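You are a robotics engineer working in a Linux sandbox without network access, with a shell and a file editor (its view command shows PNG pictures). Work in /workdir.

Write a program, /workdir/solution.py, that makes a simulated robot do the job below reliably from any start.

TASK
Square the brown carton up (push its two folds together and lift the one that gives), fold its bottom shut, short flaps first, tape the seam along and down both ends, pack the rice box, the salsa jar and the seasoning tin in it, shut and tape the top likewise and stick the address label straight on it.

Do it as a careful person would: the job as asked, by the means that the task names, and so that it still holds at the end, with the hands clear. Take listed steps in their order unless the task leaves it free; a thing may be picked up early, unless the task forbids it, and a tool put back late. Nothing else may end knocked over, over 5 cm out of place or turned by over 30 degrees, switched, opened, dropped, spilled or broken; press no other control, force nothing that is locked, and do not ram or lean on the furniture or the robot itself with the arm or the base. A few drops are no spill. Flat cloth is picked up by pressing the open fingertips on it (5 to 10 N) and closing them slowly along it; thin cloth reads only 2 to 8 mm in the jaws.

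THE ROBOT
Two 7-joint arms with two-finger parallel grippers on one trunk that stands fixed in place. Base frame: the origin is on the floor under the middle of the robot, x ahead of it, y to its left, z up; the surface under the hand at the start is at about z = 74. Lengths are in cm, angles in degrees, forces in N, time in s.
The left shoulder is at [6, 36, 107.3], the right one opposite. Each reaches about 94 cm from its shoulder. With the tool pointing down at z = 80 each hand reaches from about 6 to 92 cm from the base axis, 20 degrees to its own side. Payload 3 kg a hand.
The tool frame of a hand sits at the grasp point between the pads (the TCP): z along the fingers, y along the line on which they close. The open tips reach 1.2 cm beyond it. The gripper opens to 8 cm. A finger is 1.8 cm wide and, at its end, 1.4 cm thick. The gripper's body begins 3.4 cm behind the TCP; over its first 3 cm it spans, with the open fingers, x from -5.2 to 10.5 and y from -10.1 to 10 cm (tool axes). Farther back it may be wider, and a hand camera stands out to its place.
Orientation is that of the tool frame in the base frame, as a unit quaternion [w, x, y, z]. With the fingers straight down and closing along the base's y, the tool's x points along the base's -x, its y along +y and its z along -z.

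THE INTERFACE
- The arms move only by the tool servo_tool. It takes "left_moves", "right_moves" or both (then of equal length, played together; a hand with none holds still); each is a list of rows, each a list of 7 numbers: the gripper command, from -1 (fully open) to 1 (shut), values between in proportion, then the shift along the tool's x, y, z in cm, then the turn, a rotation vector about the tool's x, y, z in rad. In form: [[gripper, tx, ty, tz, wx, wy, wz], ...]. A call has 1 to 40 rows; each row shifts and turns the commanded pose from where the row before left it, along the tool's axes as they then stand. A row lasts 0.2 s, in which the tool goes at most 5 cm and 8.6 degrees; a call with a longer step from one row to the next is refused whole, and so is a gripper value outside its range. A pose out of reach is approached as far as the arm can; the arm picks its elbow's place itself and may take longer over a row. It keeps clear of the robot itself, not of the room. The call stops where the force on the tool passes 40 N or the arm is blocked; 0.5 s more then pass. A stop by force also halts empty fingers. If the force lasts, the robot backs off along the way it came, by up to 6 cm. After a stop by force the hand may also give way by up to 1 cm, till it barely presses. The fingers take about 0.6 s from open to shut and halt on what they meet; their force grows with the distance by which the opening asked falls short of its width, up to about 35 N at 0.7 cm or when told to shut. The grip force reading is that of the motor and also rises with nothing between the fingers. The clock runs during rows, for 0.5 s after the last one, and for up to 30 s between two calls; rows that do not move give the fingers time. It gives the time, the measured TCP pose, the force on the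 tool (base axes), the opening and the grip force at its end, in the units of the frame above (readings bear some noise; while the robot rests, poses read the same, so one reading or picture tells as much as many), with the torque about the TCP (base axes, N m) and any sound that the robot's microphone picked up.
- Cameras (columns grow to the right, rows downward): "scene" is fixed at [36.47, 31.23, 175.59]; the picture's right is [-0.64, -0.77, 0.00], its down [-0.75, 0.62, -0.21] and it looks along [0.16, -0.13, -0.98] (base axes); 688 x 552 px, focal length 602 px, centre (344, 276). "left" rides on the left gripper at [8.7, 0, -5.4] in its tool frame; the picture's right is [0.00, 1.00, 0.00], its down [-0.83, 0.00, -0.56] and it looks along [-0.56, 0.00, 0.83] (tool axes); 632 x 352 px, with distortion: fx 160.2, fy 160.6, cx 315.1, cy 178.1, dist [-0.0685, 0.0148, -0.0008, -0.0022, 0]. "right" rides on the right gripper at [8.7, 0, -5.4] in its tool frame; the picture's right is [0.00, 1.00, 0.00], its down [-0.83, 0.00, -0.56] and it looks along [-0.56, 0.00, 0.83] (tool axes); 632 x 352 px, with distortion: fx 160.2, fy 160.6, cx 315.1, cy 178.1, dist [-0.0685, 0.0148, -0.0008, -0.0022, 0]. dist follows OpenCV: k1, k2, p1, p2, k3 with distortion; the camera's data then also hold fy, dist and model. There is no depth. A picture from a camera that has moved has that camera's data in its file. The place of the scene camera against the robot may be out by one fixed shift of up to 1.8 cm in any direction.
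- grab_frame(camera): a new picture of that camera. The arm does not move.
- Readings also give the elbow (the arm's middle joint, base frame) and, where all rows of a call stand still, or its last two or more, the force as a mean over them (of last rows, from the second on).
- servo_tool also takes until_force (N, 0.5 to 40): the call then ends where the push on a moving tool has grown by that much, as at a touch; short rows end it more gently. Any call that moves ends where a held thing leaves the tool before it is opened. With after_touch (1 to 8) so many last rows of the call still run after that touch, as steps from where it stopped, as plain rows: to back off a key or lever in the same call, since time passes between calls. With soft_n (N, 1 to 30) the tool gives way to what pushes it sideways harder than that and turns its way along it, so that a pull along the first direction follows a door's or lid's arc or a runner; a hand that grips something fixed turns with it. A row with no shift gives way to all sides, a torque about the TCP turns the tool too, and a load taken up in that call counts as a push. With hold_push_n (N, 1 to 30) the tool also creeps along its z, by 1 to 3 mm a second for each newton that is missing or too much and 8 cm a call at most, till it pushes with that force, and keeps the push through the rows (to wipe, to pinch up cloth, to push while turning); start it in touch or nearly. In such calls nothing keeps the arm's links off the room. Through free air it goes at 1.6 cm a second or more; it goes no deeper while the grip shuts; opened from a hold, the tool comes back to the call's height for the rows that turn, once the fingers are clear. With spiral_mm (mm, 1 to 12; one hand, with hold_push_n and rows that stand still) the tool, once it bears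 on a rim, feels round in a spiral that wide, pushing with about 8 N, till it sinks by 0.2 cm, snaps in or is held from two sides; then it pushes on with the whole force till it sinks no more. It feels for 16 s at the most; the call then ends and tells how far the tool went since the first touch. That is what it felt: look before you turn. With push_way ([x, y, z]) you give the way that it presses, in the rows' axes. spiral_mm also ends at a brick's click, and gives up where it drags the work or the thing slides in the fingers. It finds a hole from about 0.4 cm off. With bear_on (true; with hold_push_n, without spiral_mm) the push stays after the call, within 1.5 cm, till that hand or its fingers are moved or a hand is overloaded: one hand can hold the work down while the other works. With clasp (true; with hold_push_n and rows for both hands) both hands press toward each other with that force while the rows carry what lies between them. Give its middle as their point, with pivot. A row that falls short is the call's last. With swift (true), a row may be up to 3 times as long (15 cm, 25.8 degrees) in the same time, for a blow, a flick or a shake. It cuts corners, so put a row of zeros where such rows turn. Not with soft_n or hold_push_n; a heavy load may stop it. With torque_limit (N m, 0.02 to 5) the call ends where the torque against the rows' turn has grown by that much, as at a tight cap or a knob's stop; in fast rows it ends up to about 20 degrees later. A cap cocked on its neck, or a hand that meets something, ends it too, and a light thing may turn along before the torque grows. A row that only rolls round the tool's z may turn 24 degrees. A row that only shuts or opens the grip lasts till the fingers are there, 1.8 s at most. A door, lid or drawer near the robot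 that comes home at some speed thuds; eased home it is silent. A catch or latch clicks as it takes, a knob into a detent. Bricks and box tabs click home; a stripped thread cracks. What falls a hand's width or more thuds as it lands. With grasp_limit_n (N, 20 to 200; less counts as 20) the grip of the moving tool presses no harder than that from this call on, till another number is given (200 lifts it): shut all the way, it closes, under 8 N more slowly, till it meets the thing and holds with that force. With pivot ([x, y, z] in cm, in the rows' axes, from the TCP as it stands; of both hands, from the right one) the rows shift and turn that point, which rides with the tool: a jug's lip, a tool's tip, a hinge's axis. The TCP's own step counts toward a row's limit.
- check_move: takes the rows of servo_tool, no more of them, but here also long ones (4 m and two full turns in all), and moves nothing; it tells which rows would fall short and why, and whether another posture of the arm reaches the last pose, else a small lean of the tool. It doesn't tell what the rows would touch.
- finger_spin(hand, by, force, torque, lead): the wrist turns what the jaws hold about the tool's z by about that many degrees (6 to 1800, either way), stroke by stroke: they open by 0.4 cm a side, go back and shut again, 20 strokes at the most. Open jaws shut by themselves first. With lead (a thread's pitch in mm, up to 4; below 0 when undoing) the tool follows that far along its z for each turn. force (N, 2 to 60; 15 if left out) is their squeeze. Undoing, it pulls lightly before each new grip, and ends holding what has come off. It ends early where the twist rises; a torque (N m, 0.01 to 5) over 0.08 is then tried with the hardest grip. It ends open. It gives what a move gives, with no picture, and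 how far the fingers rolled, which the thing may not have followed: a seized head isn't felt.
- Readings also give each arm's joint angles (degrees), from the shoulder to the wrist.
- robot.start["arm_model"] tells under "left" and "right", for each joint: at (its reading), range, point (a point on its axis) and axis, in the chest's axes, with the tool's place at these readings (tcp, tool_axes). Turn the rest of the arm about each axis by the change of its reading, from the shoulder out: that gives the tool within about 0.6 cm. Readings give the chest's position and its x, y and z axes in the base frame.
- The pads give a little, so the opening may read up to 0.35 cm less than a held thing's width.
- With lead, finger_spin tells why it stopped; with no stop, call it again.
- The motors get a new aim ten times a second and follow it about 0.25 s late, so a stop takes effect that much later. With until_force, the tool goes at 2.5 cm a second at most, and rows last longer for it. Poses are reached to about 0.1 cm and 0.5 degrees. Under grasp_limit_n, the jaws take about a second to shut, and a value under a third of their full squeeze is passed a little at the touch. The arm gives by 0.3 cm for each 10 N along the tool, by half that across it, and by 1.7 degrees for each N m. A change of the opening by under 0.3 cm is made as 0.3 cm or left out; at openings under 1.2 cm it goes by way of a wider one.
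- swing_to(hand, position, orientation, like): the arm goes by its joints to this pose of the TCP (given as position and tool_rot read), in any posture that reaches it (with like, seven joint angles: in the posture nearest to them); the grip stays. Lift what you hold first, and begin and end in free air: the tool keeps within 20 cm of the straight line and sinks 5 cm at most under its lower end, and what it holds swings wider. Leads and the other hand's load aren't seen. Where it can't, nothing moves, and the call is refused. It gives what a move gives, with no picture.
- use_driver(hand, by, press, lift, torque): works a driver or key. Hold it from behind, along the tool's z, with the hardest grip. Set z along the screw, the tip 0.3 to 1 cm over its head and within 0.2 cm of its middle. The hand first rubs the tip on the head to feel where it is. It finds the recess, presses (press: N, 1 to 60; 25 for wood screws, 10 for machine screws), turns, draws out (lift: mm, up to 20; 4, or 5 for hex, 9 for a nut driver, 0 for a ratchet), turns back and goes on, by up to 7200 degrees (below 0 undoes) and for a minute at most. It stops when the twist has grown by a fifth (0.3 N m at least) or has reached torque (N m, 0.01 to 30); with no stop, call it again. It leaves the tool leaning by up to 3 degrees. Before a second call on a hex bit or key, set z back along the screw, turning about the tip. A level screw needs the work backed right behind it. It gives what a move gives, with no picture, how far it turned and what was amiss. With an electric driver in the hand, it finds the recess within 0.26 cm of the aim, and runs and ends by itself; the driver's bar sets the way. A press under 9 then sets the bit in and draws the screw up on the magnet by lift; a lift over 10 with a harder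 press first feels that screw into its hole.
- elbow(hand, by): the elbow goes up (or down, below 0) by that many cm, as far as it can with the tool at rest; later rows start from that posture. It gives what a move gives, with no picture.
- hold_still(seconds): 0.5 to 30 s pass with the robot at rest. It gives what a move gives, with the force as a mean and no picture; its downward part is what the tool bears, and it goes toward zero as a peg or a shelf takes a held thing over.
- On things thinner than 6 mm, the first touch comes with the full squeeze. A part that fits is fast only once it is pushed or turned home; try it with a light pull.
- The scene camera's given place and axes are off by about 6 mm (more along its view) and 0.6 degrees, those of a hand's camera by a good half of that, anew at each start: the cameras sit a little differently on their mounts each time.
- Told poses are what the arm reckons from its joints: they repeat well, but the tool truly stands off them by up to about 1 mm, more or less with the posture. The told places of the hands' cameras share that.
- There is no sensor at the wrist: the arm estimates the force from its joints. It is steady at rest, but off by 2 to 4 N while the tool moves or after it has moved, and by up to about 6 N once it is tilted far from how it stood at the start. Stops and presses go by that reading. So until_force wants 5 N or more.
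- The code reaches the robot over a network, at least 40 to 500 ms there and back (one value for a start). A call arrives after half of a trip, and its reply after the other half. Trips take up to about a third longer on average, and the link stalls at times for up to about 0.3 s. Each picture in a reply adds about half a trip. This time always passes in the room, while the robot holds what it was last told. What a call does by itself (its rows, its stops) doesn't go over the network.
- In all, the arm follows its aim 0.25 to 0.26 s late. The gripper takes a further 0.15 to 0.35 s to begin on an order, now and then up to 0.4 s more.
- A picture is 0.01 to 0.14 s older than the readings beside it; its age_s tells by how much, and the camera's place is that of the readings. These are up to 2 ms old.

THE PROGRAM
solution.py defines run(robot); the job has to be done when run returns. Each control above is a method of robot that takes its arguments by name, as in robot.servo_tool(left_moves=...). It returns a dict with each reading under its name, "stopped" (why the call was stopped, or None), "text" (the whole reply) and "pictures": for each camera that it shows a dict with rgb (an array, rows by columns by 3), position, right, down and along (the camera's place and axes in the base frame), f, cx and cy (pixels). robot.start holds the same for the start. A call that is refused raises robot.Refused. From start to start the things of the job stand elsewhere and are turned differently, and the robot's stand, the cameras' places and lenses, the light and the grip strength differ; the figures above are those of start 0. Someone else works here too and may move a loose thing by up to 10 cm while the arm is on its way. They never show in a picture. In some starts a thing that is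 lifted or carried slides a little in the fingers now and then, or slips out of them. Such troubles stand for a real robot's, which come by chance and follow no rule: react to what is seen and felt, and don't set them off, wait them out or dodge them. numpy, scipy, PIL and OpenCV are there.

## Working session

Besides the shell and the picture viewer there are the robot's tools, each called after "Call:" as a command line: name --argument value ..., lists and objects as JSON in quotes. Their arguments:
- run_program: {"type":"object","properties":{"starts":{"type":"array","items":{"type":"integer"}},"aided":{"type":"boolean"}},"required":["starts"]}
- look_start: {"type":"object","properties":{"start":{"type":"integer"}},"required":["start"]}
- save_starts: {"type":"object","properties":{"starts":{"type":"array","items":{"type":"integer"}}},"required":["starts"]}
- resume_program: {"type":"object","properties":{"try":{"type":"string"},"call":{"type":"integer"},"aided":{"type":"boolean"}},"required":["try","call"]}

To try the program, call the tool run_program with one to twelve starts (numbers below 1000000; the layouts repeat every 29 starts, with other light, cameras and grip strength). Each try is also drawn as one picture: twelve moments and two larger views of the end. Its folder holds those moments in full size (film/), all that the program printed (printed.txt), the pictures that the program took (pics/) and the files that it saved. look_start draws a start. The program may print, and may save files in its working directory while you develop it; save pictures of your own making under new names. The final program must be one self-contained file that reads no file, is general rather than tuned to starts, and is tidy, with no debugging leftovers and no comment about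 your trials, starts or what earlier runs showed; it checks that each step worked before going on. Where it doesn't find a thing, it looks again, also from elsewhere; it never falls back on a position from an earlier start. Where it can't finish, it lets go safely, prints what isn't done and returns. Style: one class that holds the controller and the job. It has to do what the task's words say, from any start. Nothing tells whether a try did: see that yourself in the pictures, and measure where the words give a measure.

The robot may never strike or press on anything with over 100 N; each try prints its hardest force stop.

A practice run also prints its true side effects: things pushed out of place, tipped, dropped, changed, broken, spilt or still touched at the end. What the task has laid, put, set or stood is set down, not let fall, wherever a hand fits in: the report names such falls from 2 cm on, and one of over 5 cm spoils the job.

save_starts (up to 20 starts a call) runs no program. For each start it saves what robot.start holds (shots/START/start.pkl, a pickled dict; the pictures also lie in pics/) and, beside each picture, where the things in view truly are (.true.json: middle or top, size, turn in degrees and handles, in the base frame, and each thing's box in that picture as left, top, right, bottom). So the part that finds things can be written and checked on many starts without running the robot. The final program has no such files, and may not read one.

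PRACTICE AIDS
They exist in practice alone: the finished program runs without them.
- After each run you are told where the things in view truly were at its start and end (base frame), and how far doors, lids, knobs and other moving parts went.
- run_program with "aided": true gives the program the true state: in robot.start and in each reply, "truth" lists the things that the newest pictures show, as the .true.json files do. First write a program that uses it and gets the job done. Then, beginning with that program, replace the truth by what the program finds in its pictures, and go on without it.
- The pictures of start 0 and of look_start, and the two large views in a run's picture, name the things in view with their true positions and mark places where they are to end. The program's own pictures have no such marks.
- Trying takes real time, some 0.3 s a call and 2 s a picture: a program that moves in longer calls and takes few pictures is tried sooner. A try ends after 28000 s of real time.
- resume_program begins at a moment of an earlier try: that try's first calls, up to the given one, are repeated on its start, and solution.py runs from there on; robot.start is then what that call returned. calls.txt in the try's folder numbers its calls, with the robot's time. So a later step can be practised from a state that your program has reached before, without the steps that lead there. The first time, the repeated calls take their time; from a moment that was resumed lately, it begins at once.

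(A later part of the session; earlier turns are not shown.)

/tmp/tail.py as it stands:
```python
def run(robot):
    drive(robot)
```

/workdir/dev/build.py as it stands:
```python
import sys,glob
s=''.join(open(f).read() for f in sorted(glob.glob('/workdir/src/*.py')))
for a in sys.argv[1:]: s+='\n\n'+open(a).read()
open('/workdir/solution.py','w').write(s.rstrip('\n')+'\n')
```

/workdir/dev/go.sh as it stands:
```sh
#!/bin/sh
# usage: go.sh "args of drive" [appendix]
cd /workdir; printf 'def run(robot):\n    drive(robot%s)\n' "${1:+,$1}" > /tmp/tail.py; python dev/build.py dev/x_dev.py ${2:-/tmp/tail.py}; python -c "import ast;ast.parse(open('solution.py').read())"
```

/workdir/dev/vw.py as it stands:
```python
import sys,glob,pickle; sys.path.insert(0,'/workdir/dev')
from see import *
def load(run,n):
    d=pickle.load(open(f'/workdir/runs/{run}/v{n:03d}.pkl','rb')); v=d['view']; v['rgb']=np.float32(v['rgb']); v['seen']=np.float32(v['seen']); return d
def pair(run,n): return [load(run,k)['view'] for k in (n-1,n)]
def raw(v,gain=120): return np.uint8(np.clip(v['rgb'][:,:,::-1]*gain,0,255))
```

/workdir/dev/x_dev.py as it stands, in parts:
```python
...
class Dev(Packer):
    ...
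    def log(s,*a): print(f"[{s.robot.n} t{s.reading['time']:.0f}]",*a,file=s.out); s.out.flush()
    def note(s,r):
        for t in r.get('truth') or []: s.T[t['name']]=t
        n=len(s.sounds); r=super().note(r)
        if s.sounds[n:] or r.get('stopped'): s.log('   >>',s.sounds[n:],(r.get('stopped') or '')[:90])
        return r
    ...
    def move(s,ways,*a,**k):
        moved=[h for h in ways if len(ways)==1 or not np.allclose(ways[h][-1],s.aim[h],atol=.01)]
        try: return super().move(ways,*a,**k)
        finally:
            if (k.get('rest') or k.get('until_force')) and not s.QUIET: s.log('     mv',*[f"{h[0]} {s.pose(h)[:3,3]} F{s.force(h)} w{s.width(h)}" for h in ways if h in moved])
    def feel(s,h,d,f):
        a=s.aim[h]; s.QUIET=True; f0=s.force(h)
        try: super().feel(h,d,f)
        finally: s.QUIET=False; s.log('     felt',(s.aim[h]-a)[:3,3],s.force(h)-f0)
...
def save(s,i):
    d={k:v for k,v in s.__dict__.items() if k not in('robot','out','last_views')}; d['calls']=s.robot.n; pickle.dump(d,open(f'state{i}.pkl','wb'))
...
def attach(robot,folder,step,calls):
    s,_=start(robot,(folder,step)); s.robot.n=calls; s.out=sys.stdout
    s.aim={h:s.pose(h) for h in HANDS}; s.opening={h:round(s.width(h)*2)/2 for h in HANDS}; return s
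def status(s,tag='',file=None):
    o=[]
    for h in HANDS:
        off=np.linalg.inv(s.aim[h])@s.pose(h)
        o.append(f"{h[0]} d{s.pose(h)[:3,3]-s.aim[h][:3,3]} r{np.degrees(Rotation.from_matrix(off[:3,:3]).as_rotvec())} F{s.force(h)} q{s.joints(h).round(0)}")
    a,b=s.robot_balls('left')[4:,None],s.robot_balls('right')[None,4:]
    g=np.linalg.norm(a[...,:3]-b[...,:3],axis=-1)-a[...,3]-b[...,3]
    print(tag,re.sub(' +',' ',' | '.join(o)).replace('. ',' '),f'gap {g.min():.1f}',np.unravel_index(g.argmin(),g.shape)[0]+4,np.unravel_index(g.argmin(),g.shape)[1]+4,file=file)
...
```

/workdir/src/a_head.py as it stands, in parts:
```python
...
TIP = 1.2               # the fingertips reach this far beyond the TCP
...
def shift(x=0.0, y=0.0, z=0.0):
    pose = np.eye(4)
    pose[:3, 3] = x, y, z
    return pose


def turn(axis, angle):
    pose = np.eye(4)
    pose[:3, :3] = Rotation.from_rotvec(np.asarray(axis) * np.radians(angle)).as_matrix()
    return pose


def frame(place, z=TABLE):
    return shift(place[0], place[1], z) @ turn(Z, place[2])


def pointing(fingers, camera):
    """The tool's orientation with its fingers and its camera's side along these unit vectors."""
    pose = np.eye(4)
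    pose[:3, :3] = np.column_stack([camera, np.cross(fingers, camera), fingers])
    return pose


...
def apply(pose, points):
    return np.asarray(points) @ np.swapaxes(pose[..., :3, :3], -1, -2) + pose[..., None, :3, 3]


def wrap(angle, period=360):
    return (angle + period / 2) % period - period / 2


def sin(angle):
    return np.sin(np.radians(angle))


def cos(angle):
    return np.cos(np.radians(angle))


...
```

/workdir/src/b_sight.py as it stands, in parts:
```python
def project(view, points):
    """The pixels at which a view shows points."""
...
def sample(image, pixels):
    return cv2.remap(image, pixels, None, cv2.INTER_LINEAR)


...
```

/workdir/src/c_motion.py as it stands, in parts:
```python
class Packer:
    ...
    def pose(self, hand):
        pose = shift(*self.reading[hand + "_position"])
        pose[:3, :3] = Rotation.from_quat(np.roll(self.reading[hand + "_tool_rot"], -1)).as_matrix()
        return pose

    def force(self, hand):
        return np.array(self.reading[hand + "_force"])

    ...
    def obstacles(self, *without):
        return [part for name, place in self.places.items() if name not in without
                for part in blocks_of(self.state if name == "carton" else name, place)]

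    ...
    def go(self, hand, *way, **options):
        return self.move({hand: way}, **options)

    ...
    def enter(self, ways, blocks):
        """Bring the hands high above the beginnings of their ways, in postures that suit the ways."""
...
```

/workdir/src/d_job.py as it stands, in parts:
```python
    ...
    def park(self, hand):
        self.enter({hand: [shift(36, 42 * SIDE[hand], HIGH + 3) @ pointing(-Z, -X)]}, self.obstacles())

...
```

```bash
cd /workdir; cat > dev/shots.py <<'E'
import sys,cv2,numpy as np
run=sys.argv[1]; ims=[]
for n in sys.argv[2:]:
    im=cv2.imread(f'/workdir/runs/{run}/{n}.png')
    ims.append(cv2.resize(im[90:330,190:440],(420,404),interpolation=cv2.INTER_CUBIC) if im.shape[1]==632 else cv2.resize(im,(420,404)))
while len(ims)%3: ims.append(ims[0]*0)
cv2.imwrite('/tmp/m.png',np.vstack([np.hstack(ims[i:i+3]) for i in range(0,len(ims),3)]))
E
python dev/shots.py 054_start22 a1 a2 b0 b1 b2 b4
```

```text
(no output)
```

View /tmp/m.png

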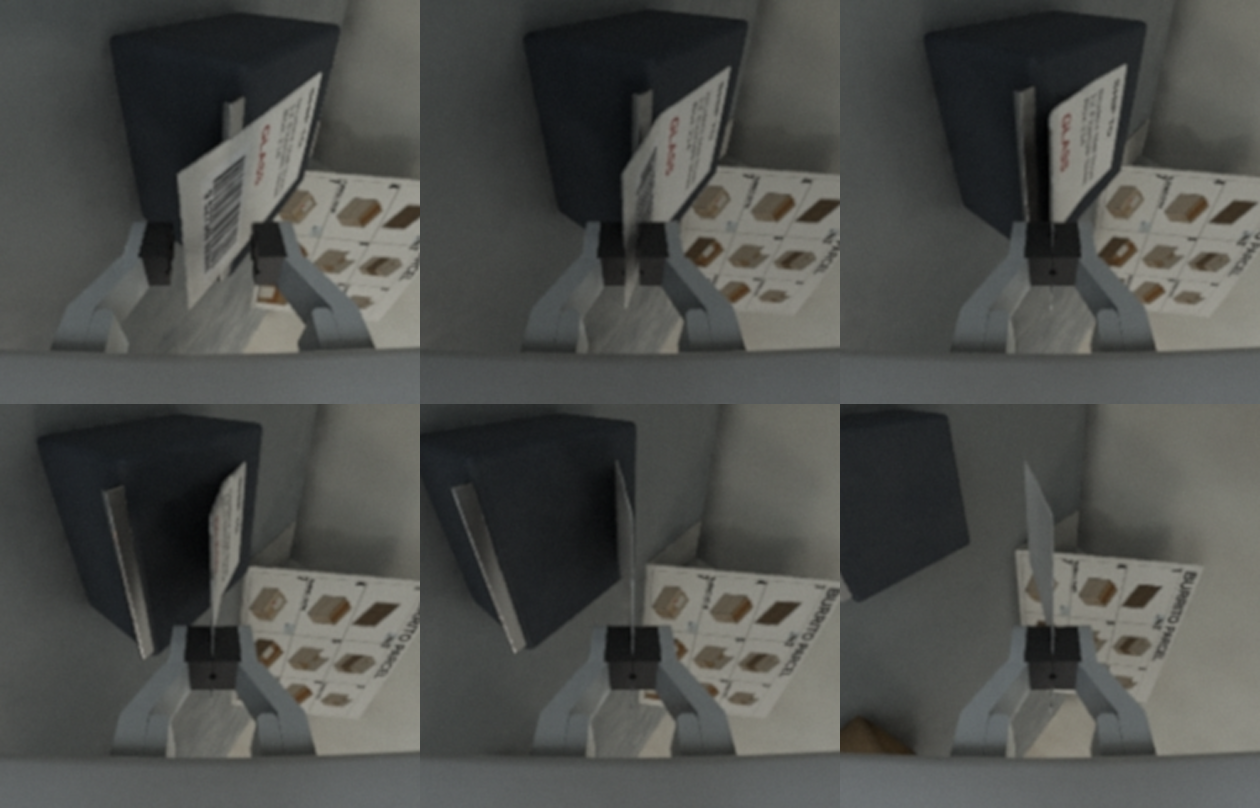

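```bash
cd /workdir; cat >> dev/x_dev.py <<'E'
def shot(s,cam,name,key='address'):
    from PIL import Image
    r=s.note(s.robot.grab_frame(camera=cam)); Image.fromarray(r['pictures'][cam]['rgb']).save(name+'.png')
    P=np.linalg.inv(frame(s.places['carton']))
    print(name,*[(apply(P,[x['centre']])[0].round(1).tolist(),round(wrap(x['yaw']-s.places['carton'][2],90),1),x['tilt'],x['foot_top_z']) for x in r.get('truth') or [] if key in x['name']])
E
cat > /tmp/e1.py <<'E'
def run(robot):
    s=attach(robot,'051_start22',13,289); s.opening['left']=0; s.QUIET=True
    P=frame(s.places['carton']); del s.places['label']; top=10.5
    def lay(a,c,th=45,dx=0,dz=0): return P@shift(5.7-c*cos(a)+dx,4.1,top+c*sin(a)+dz)@turn(Y,th)@pointing(X,Y)
    W=P@shift(2,-7,top+4)@turn(X,10)@pointing(-Z,-Y)
    ways={'left':[lay(53,11.15,dz=3),lay(53,11.15),lay(11,10.7)],'right':[W]*3}
    s.enter(ways,s.obstacles('carton')); s.move({h:w[:1] for h,w in ways.items()},rest=2); shot(s,'right','a0')
    for i,(a,c,dz) in enumerate(((53,11.15,0.5),(52,11.05,0),(40,11.0,0),(25,10.9,0),(12,10.7,0))):
        s.go('left',lay(a,c,dz=dz),step=0.6,rest=1); shot(s,'right',f'b{i}')
    status(s)
    s.opening['left']=1.4; s.go('left',lay(12,10.7,dz=0.5),rest=4); shot(s,'right','c0')
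    s.go('left',lay(12,10.7,dx=-1.5,dz=0.5),step=0.3,rest=1); shot(s,'right','c1')
    s.go('left',lay(12,10.7,dx=-3,dz=0.7),step=0.3,rest=1); shot(s,'right','c2')
    status(s)
E
dev/go.sh "" /tmp/e1.py
```

```text
(no output)
```

Call:
resume_program --try "054_start22" --call 289 --aided true

```text
start 22: the program ran to its end; ended at 622 s after 21 calls; force stops 0; side effects: none; picture: runs/055_start22/film.png
truly, at the start (base frame, cm): rice box middle [45.4, 45.2, 77.6], turned 130.0 degrees; brown carton inside top [52.0, 19.0, 82.3], turned -90.0 degrees; salsa jar middle [46.0, -14.8, 77.5], turned -90.0 degrees; seasoning tin middle [64.6, 37.7, 77.7], turned -99.0 degrees; address label middle [67.0, 48.0, 81.5], turned -90.0 degrees; brown carton back wall middle [56.5, 3.0, 75.1], turned to 178.0 degrees (shut 90.0, open 0.0); brown carton back bottom flap middle [47.4, 3.0, 75.1], turned to 0.0 degrees (shut 90.0, open 0.0); brown carton back top flap middle [65.6, 3.0, 75.1], turned to 0.0 degrees (shut 90.0, open 0.0); brown carton left bottom flap middle [47.7, 22.5, 74.8], turned to 0.0 degrees (shut 90.0, open 0.0); red tape gun middle [60.4, -23.1, 76.9], turned 10.0 degrees; brown carton front bottom flap middle [47.4, 19.0, 74.2], turned to 0.0 degrees (shut 90.0, open 0.0); brown carton left wall middle [56.5, 22.5, 74.8], turned to 2.0 degrees (shut 90.0, open 0.0); brown carton front top flap middle [65.6, 19.0, 74.2], turned to 0.0 degrees (shut 90.0, open 0.0); brown carton left top flap middle [65.2, 22.5, 74.8], turned to 0.0 degrees (shut 90.0, open 0.0)
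truly, at the end (base frame, cm): brown carton middle [48.3, 21.3, 79.2], turned 6.0 degrees; address label middle [48.6, 17.2, 84.5], turned -84.0 degrees; brown carton left top flap middle [41.8, 12.6, 83.9], turned to 89.9 degrees (shut 90.0, open 0.0); brown carton back top flap middle [50.1, 9.1, 84.3], turned to 90.1 degrees (shut 90.0, open 0.0); brown carton front top flap middle [48.7, 17.3, 84.3], turned to 90.2 degrees (shut 90.0, open 0.0); brown carton back wall middle [50.5, 5.1, 79.2], turned to 92.0 degrees (shut 90.0, open 0.0); brown carton left wall middle [37.8, 12.0, 79.2], turned to 88.0 degrees (shut 90.0, open 0.0); brown carton right top flap middle [57.0, 13.8, 83.9], turned to 89.9 degrees (shut 90.0, open 0.0); brown carton back bottom flap middle [50.1, 9.1, 74.2], turned to 90.0 degrees (shut 90.0, open 0.0); brown carton right wall middle [61.0, 14.3, 79.2], turned to 88.0 degrees (shut 90.0, open 0.0); red tape gun middle [61.8, -22.7, 76.9], turned 11.0 degrees; label feeder middle [69.7, 48.0, 77.7], turned -90.0 degrees
truly, parts that move: brown carton back wall turns from 90 (shut) to 0 (open) degrees: 178 at the start, 92 to 178 on the way, 92 at the end; brown carton back bottom flap turns from 90 (shut) to 0 (open) degrees: 0 at the start, 0 to 90 on the way, 90 at the end; brown carton back top flap turns from 90 (shut) to 0 (open) degrees: 0 at the start, 0 to 90.2 on the way, 90.1 at the end; brown carton left bottom flap turns from 90 (shut) to 0 (open) degrees: 0 at the start, 0 to 0 on the way, 0 at the end; brown carton front bottom flap turns from 90 (shut) to 0 (open) degrees: 0 at the start, 0 to 0 on the way, 0 at the end; brown carton left wall turns from 90 (shut) to 0 (open) degrees: 2 at the start, 2 to 88 on the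 way, 88 at the end; brown carton front top flap turns from 90 (shut) to 0 (open) degrees: 0 at the start, 0 to 90.2 on the way, 90.2 at the end; brown carton left top flap turns from 90 (shut) to 0 (open) degrees: 0 at the start, 0 to 89.9 on the way, 89.9 at the end
[291 t601]      swing left [ 93. -55. -51. 150. -88.  70.   0.] off 5.0
a0 ([2.3, 4.3, 18.0], np.float64(-0.1), 55, [87.5, 96.6])
b0 ([2.3, 4.4, 15.5], np.float64(-0.1), 55, [85.0, 94.0])
b1 ([2.3, 4.3, 14.9], np.float64(-0.1), 54, [84.5, 93.4])
b2 ([1.5, 4.4, 14.1], np.float64(-0.1), 40, [84.5, 91.8])
b3 ([0.7, 4.3, 12.9], np.float64(-0.1), 24, [84.5, 89.3])
b4 ([0.4, 4.3, 11.8], np.float64(-0.1), 0, [84.5, 87.1])
 l d[0.1 0 0.3] r[-0.6 -0.2 0.1] F[-0.7 1.2 10.9] q[ 118 -40 -93 159 -124 61 38.] | r d[-0.2 0.2 0 ] r[0.1 0.3 0.2] F[0.5 0.7 1.8] q[-17 49 63 112 -49 46 -26.] gap 5.2 28 26
c0 ([0.1, 4.3, 11.7], np.float64(-0.1), 9, [84.5, 86.9])
c1 ([-0.1, 4.3, 10.5], np.float64(-0.1), 0, [84.5, 84.5])
c2 ([-0.1, 4.3, 10.5], np.float64(-0.1), 0, [84.5, 84.5])
 l d[-0 -0 -0.] r[-0.2 -0.2 0 ] F[ 0.6 -0.8 -0.2] q[ 116 -39 -88 163 -121 62 40.] | r d[-0.2 0.2 0 ] r[0.1 0.3 0.2] F[0.5 0.8 1.9] q[-17 49 63 112 -49 46 -26.] gap 6.5 28 26
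```

```bash
cd /workdir; python dev/shots.py 055_start22 b1 b3 b4 c0 c1 c2
```

```text
(no output)
```

View /tmp/m.png

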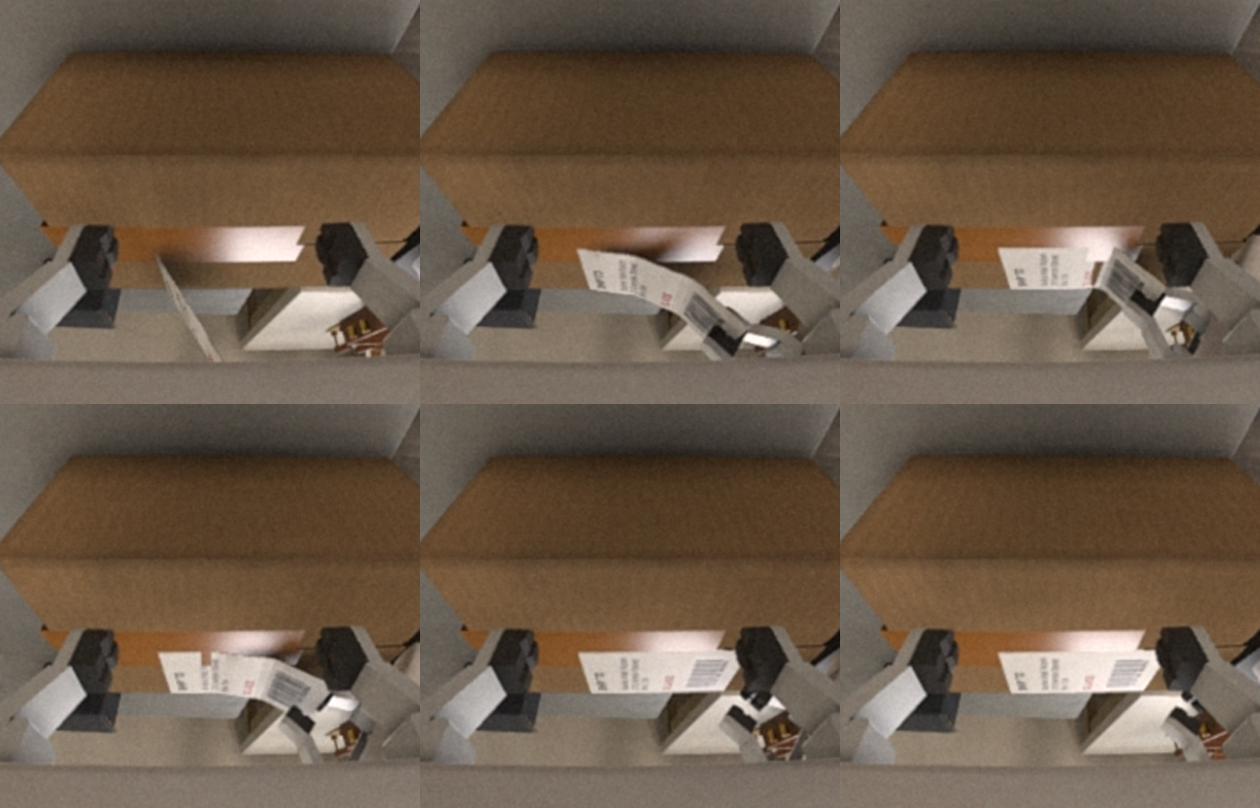

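```bash
cd /workdir; cat > /tmp/e1.py <<'E'
def run(robot):
    s=attach(robot,'051_start22',13,310); s.opening['left']=0
    P=frame(s.places['carton']); del s.places['label']; top=10.5
    s.go('left',shift(z=5)@s.aim['left']); s.park('right')
    def W(x,z): return P@shift(x,4.1,top+TIP+z)@pointing(-Z,-X)
    s.enter({'left':[W(4.6,2),W(-4.6,0)]},s.obstacles('carton'))
    for w,x in((0,4.8),(2.4,-4.8),(4.6,4.8)):
        s.opening['left']=w; s.go('left',W(x,0.6),rest=2); s.feel('left',-Z,6)
        r=s.note(robot.servo_tool(left_moves=[[1-w/4,np.sign(x)*0.6,0,0,0,0,0]]*16,hold_push_n=8)); s.aim['left']=s.pose('left')
        print(r['stopped'],s.pose('left')[:3,3],s.force('left')); s.go('left',W(-x,0.6))
    s.opening['left']=8; s.go('left',W(0,8),rest=2); shot(s,'left','a'); shot(s,'left','b','back top')
    r=robot.check_move(left_moves=[[-1,0,0,-3,0,0,0],[-1,0,-30,0,0,0,0]],right_moves=[[-1,0,0,0,0,0,0],[-1,0,0,0,0,0,0]]); print({k:v for k,v in r.items() if k!='pictures'})
    r=robot.check_move(left_moves=[[-1,0,0,-3,0,0,0],[-1,0,-30,0,0,0,0],[-1,0,0,0,0,0,0],[-1,-90,0,0,0,0,0]],right_moves=[[-1,0,0,0,0,0,0],[-1,-10,25,0,0,0,0],[-1,0,25,0,0,0,0],[-1,0,-25,0,0,0,0]]); print({k:v for k,v in r.items() if k!='pictures'})
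E
dev/go.sh "" /tmp/e1.py
```

```text
(no output)
```

Call:
resume_program --try "055_start22" --call 310 --aided true

```text
start 22: the program crashed; ended at 667 s after 29 calls; force stops 0; side effects: none; picture: runs/056_start22/film.png
truly, at the start (base frame, cm): rice box middle [45.4, 45.2, 77.6], turned 130.0 degrees; brown carton inside top [52.0, 19.0, 82.3], turned -90.0 degrees; salsa jar middle [46.0, -14.8, 77.5], turned -90.0 degrees; seasoning tin middle [64.6, 37.7, 77.7], turned -99.0 degrees; address label middle [67.0, 48.0, 81.5], turned -90.0 degrees; brown carton back wall middle [56.5, 3.0, 75.1], turned to 178.0 degrees (shut 90.0, open 0.0); brown carton back bottom flap middle [47.4, 3.0, 75.1], turned to 0.0 degrees (shut 90.0, open 0.0); brown carton back top flap middle [65.6, 3.0, 75.1], turned to 0.0 degrees (shut 90.0, open 0.0); brown carton left bottom flap middle [47.7, 22.5, 74.8], turned to 0.0 degrees (shut 90.0, open 0.0); red tape gun middle [60.4, -23.1, 76.9], turned 10.0 degrees; brown carton front bottom flap middle [47.4, 19.0, 74.2], turned to 0.0 degrees (shut 90.0, open 0.0); brown carton left wall middle [56.5, 22.5, 74.8], turned to 2.0 degrees (shut 90.0, open 0.0); brown carton front top flap middle [65.6, 19.0, 74.2], turned to 0.0 degrees (shut 90.0, open 0.0); brown carton left top flap middle [65.2, 22.5, 74.8], turned to 0.0 degrees (shut 90.0, open 0.0)
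truly, at the end (base frame, cm): brown carton middle [39.0, 19.0, 79.2], turned 25.0 degrees; address label middle [40.6, 15.2, 84.5], turned -64.0 degrees; brown carton right top flap middle [49.7, 14.9, 83.9], turned to 89.8 degrees (shut 90.0, open 0.0); brown carton front top flap middle [40.8, 15.3, 84.3], turned to 90.1 degrees (shut 90.0, open 0.0); brown carton back top flap middle [44.8, 8.1, 84.3], turned to 90.0 degrees (shut 90.0, open 0.0); brown carton right wall middle [53.3, 16.7, 79.2], turned to 88.0 degrees (shut 90.0, open 0.0); brown carton left top flap middle [35.8, 8.6, 83.9], turned to 89.8 degrees (shut 90.0, open 0.0); brown carton back wall middle [46.5, 4.4, 79.2], turned to 92.0 degrees (shut 90.0, open 0.0); brown carton left wall middle [32.2, 6.7, 79.2], turned to 88.0 degrees (shut 90.0, open 0.0); label feeder middle [69.7, 48.0, 77.7], turned -90.0 degrees
truly, parts that move: brown carton back wall turns from 90 (shut) to 0 (open) degrees: 178 at the start, 92 to 178 on the way, 92 at the end; brown carton back bottom flap turns from 90 (shut) to 0 (open) degrees: 0 at the start, 0 to 90 on the way, 90 at the end; brown carton back top flap turns from 90 (shut) to 0 (open) degrees: 0 at the start, 0 to 90.2 on the way, 90 at the end; brown carton left bottom flap turns from 90 (shut) to 0 (open) degrees: 0 at the start, 0 to 0 on the way, 0 at the end; brown carton front bottom flap turns from 90 (shut) to 0 (open) degrees: 0 at the start, 0 to 0 on the way, 0 at the end; brown carton left wall turns from 90 (shut) to 0 (open) degrees: 2 at the start, 2 to 88 on the way, 88 at the end; brown carton front top flap turns from 90 (shut) to 0 (open) degrees: 0 at the start, 0 to 90.2 on the way, 90.1 at the end; brown carton left top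 flap turns from 90 (shut) to 0 (open) degrees: 0 at the start, 0 to 89.9 on the way, 89.8 at the end
[315 t634]      swing left [ 40.  -9. -17. 121.  -3.  68.  30.] off 0.0
[317 t637]      mv l [53.5 17.5 86.3] F[ 0.1 -1.  -0.6] w0.0
[322 t642]      felt [ 0.  0. -1.] [-3.1  0.8 10.3]
None [44.2 16.6 85.8] [1.8 0.4 5.3]
[324 t649]      mv l [43.8 16.4 85.9] F[-1.7 -0.7  0. ] w2.4
[327 t652]      felt [ 0.   0.  -0.6] [-3.5  1.8 10.6]
None [53.3 17.3 85.7] [-5.6 -2.6  9.5]
[329 t658]      mv l [53.5 17.6 86. ] F[-1.1 -0.5 -0.4] w4.61
[332 t661]      felt [ 0.   0.  -0.6] [-3.2  0.3  9.7]
None [44.2 16.5 85.7] [4.  1.5 7.2]
[334 t667]      mv l [48.5 17.1 93.3] F[-0.1 -1.3 -0.3] w8.0
a ([-8.3, 3.2, 10.5], np.float64(19.9), 0, [84.5, 84.5])
Traceback (most recent call last):
  File "solution.py", line 1342, in run
    s.opening['left']=8; s.go('left',W(0,8),rest=2); shot(s,'left','a'); shot(s,'left','b','back top')
                                                                         ~~~~^^^^^^^^^^^^^^^^^^^^^^^^^
  File "solution.py", line 1329, in shot
    print(name,*[(apply(P,[x['centre']])[0].round(1).tolist(),round(wrap(x['yaw']-s.places['carton'][2],90),1),x['tilt'],x['foot_top_z']) for x in r.get('truth') or [] if key in x['name']])
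                                                                         ~^^^^^^^
KeyError: 'yaw'
```

```bash
cd /workdir
cat > /tmp/z.py <<'E'
from vw import *
def tint(v,pts):
    px=project(v,pts); rgb=sample(v['rgb'],px); seen=sample(v['seen'],px)
    return np.where(seen>.9,np.log((rgb[...,0]+.02)/(rgb[...,2]+.02)),np.nan)
import warnings; warnings.simplefilter('ignore')
def show(run,n,top):
    d=load(run,n); v=d['view']; P=frame(d['places']['carton'])
    line=[(-11.8,top-d,) for d in(5,4,3,2)]+[(x,top) for x in np.linspace(-10.5,10.5,8)]+[(11.8,top-d) for d in(2,3,4,5)]
    pts=np.array([[(x,y,z) for y in(-5.5,-4.5,-1.2,-.6,.6,1.2,4.5,5.5)] for x,z in line])
    t=tint(v,apply(P,pts.reshape(-1,3)).reshape(pts.shape))
    eye=apply(np.linalg.inv(P),v['eye'][None,:3,3])[0]
    print(run,n,eye.round(0),(np.nanmedian(t[:,2:6],1)-np.nanmedian(t[:,[0,1,6,7]],1)).round(2))
np.set_printoptions(linewidth=200,suppress=True)
for n in(48,49,115,119,122,123): show('053_start0',n,18.3)
ns=sorted(int(f[-7:-4]) for f in glob.glob('runs/051_start22/v*.pkl')); print(ns)
for n in ns[-6:]: show('051_start22',n,10.5)
for n in ns[12:16]: show('051_start22',n,18.3)
E
dev/py /tmp/z.py
```

```text
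053_start0 48 [-12.  19.  48.] [ 0.07  0.06  0.04  0.05 -0.03 -0.   -0.05 -0.12 -0.11 -0.14 -0.12 -0.   -0.02 -0.09 -0.1   0.01]
053_start0 49 [-10. -22.  49.] [ 0.    0.01  0.    0.1   0.03 -0.05 -0.07  0.01 -0.02 -0.   -0.03 -0.   -0.03  0.    0.01  0.02]
053_start0 115 [-23.  -0.  31.] [0.95 0.92 1.05 0.97 0.73 0.62 0.55 0.5  0.45 0.4  0.37 0.36 0.37 0.38 0.44 0.49]
053_start0 119 [22.  5. 33.] [ 0.05  0.02 -0.03 -0.14   nan -0.14 -0.19 -0.19 -0.06  0.19  0.41  0.55  0.52  0.53  0.52  0.51]
053_start0 122 [-12.  19.  44.] [-0.04  0.01  0.18  0.17  0.61  0.65  0.66  0.64  0.59  0.53  0.49  0.48  0.43  0.33  0.13 -0.11]
053_start0 123 [ -8. -21.  45.] [-0.14  0.15  0.32  0.73  0.48  0.54  0.7   0.77  0.82  0.77  0.76  0.72  0.57  0.27 -0.21 -0.34]
[3, 4, 6, 7, 9, 10, 23, 24, 36, 37, 48, 49, 53, 55, 92, 93, 106, 107, 120, 121, 131, 132, 137, 139, 155, 156, 160, 162, 178, 179, 183, 185, 201, 202, 215, 216, 220, 222, 272, 273]
051_start22 215 [-12.  19.  45.] [ 0.04  0.05  0.05  0.03 -0.02 -0.01 -0.09 -0.04  0.   -0.03  0.    0.01 -0.16 -0.19 -0.16 -0.13]
051_start22 216 [ -8. -21.  45.] [ 0.05  0.06  0.04  0.05 -0.04 -0.04  0.02 -0.05 -0.01 -0.07 -0.06  0.03  0.07 -0.01 -0.01  0.01]
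051_start22 220 [ -4. -40.  18.] [nan nan nan nan nan nan nan nan nan nan nan nan nan nan nan nan]
051_start22 222 [ -4. -40.  13.] [nan nan nan nan nan nan nan nan nan nan nan nan nan nan nan nan]
051_start22 272 [-10.  20.  45.] [0.   0.01 0.04 0.06 0.   0.3  0.7  0.69 0.69 0.68 0.67 0.61 0.61 0.48 0.33 0.04]
051_start22 273 [-10. -21.  45.] [-0.03  0.01  0.01  0.1   0.01  0.37  0.76  0.86  0.78  0.83  0.81  0.82  0.81  0.63  0.39  0.05]
051_start22 53 [ -1. -41.  18.] [nan nan nan nan nan nan nan nan nan nan nan nan nan nan nan nan]
051_start22 55 [ -2. -41.  13.] [nan nan nan nan nan nan nan nan nan nan nan nan nan nan nan nan]
051_start22 92 [-13.  18.  45.] [ 0.03  0.03  0.02  0.03  0.73  0.7   0.69  0.65  0.65  0.63  0.6   0.56  0.54  0.38  0.15 -0.14]
051_start22 93 [ -7. -22.  45.] [-0.09  0.1   0.19  0.23  0.26  0.37  0.58  0.76  0.8   0.78  0.81  0.72  0.55  0.25 -0.31 -0.4 ]
```

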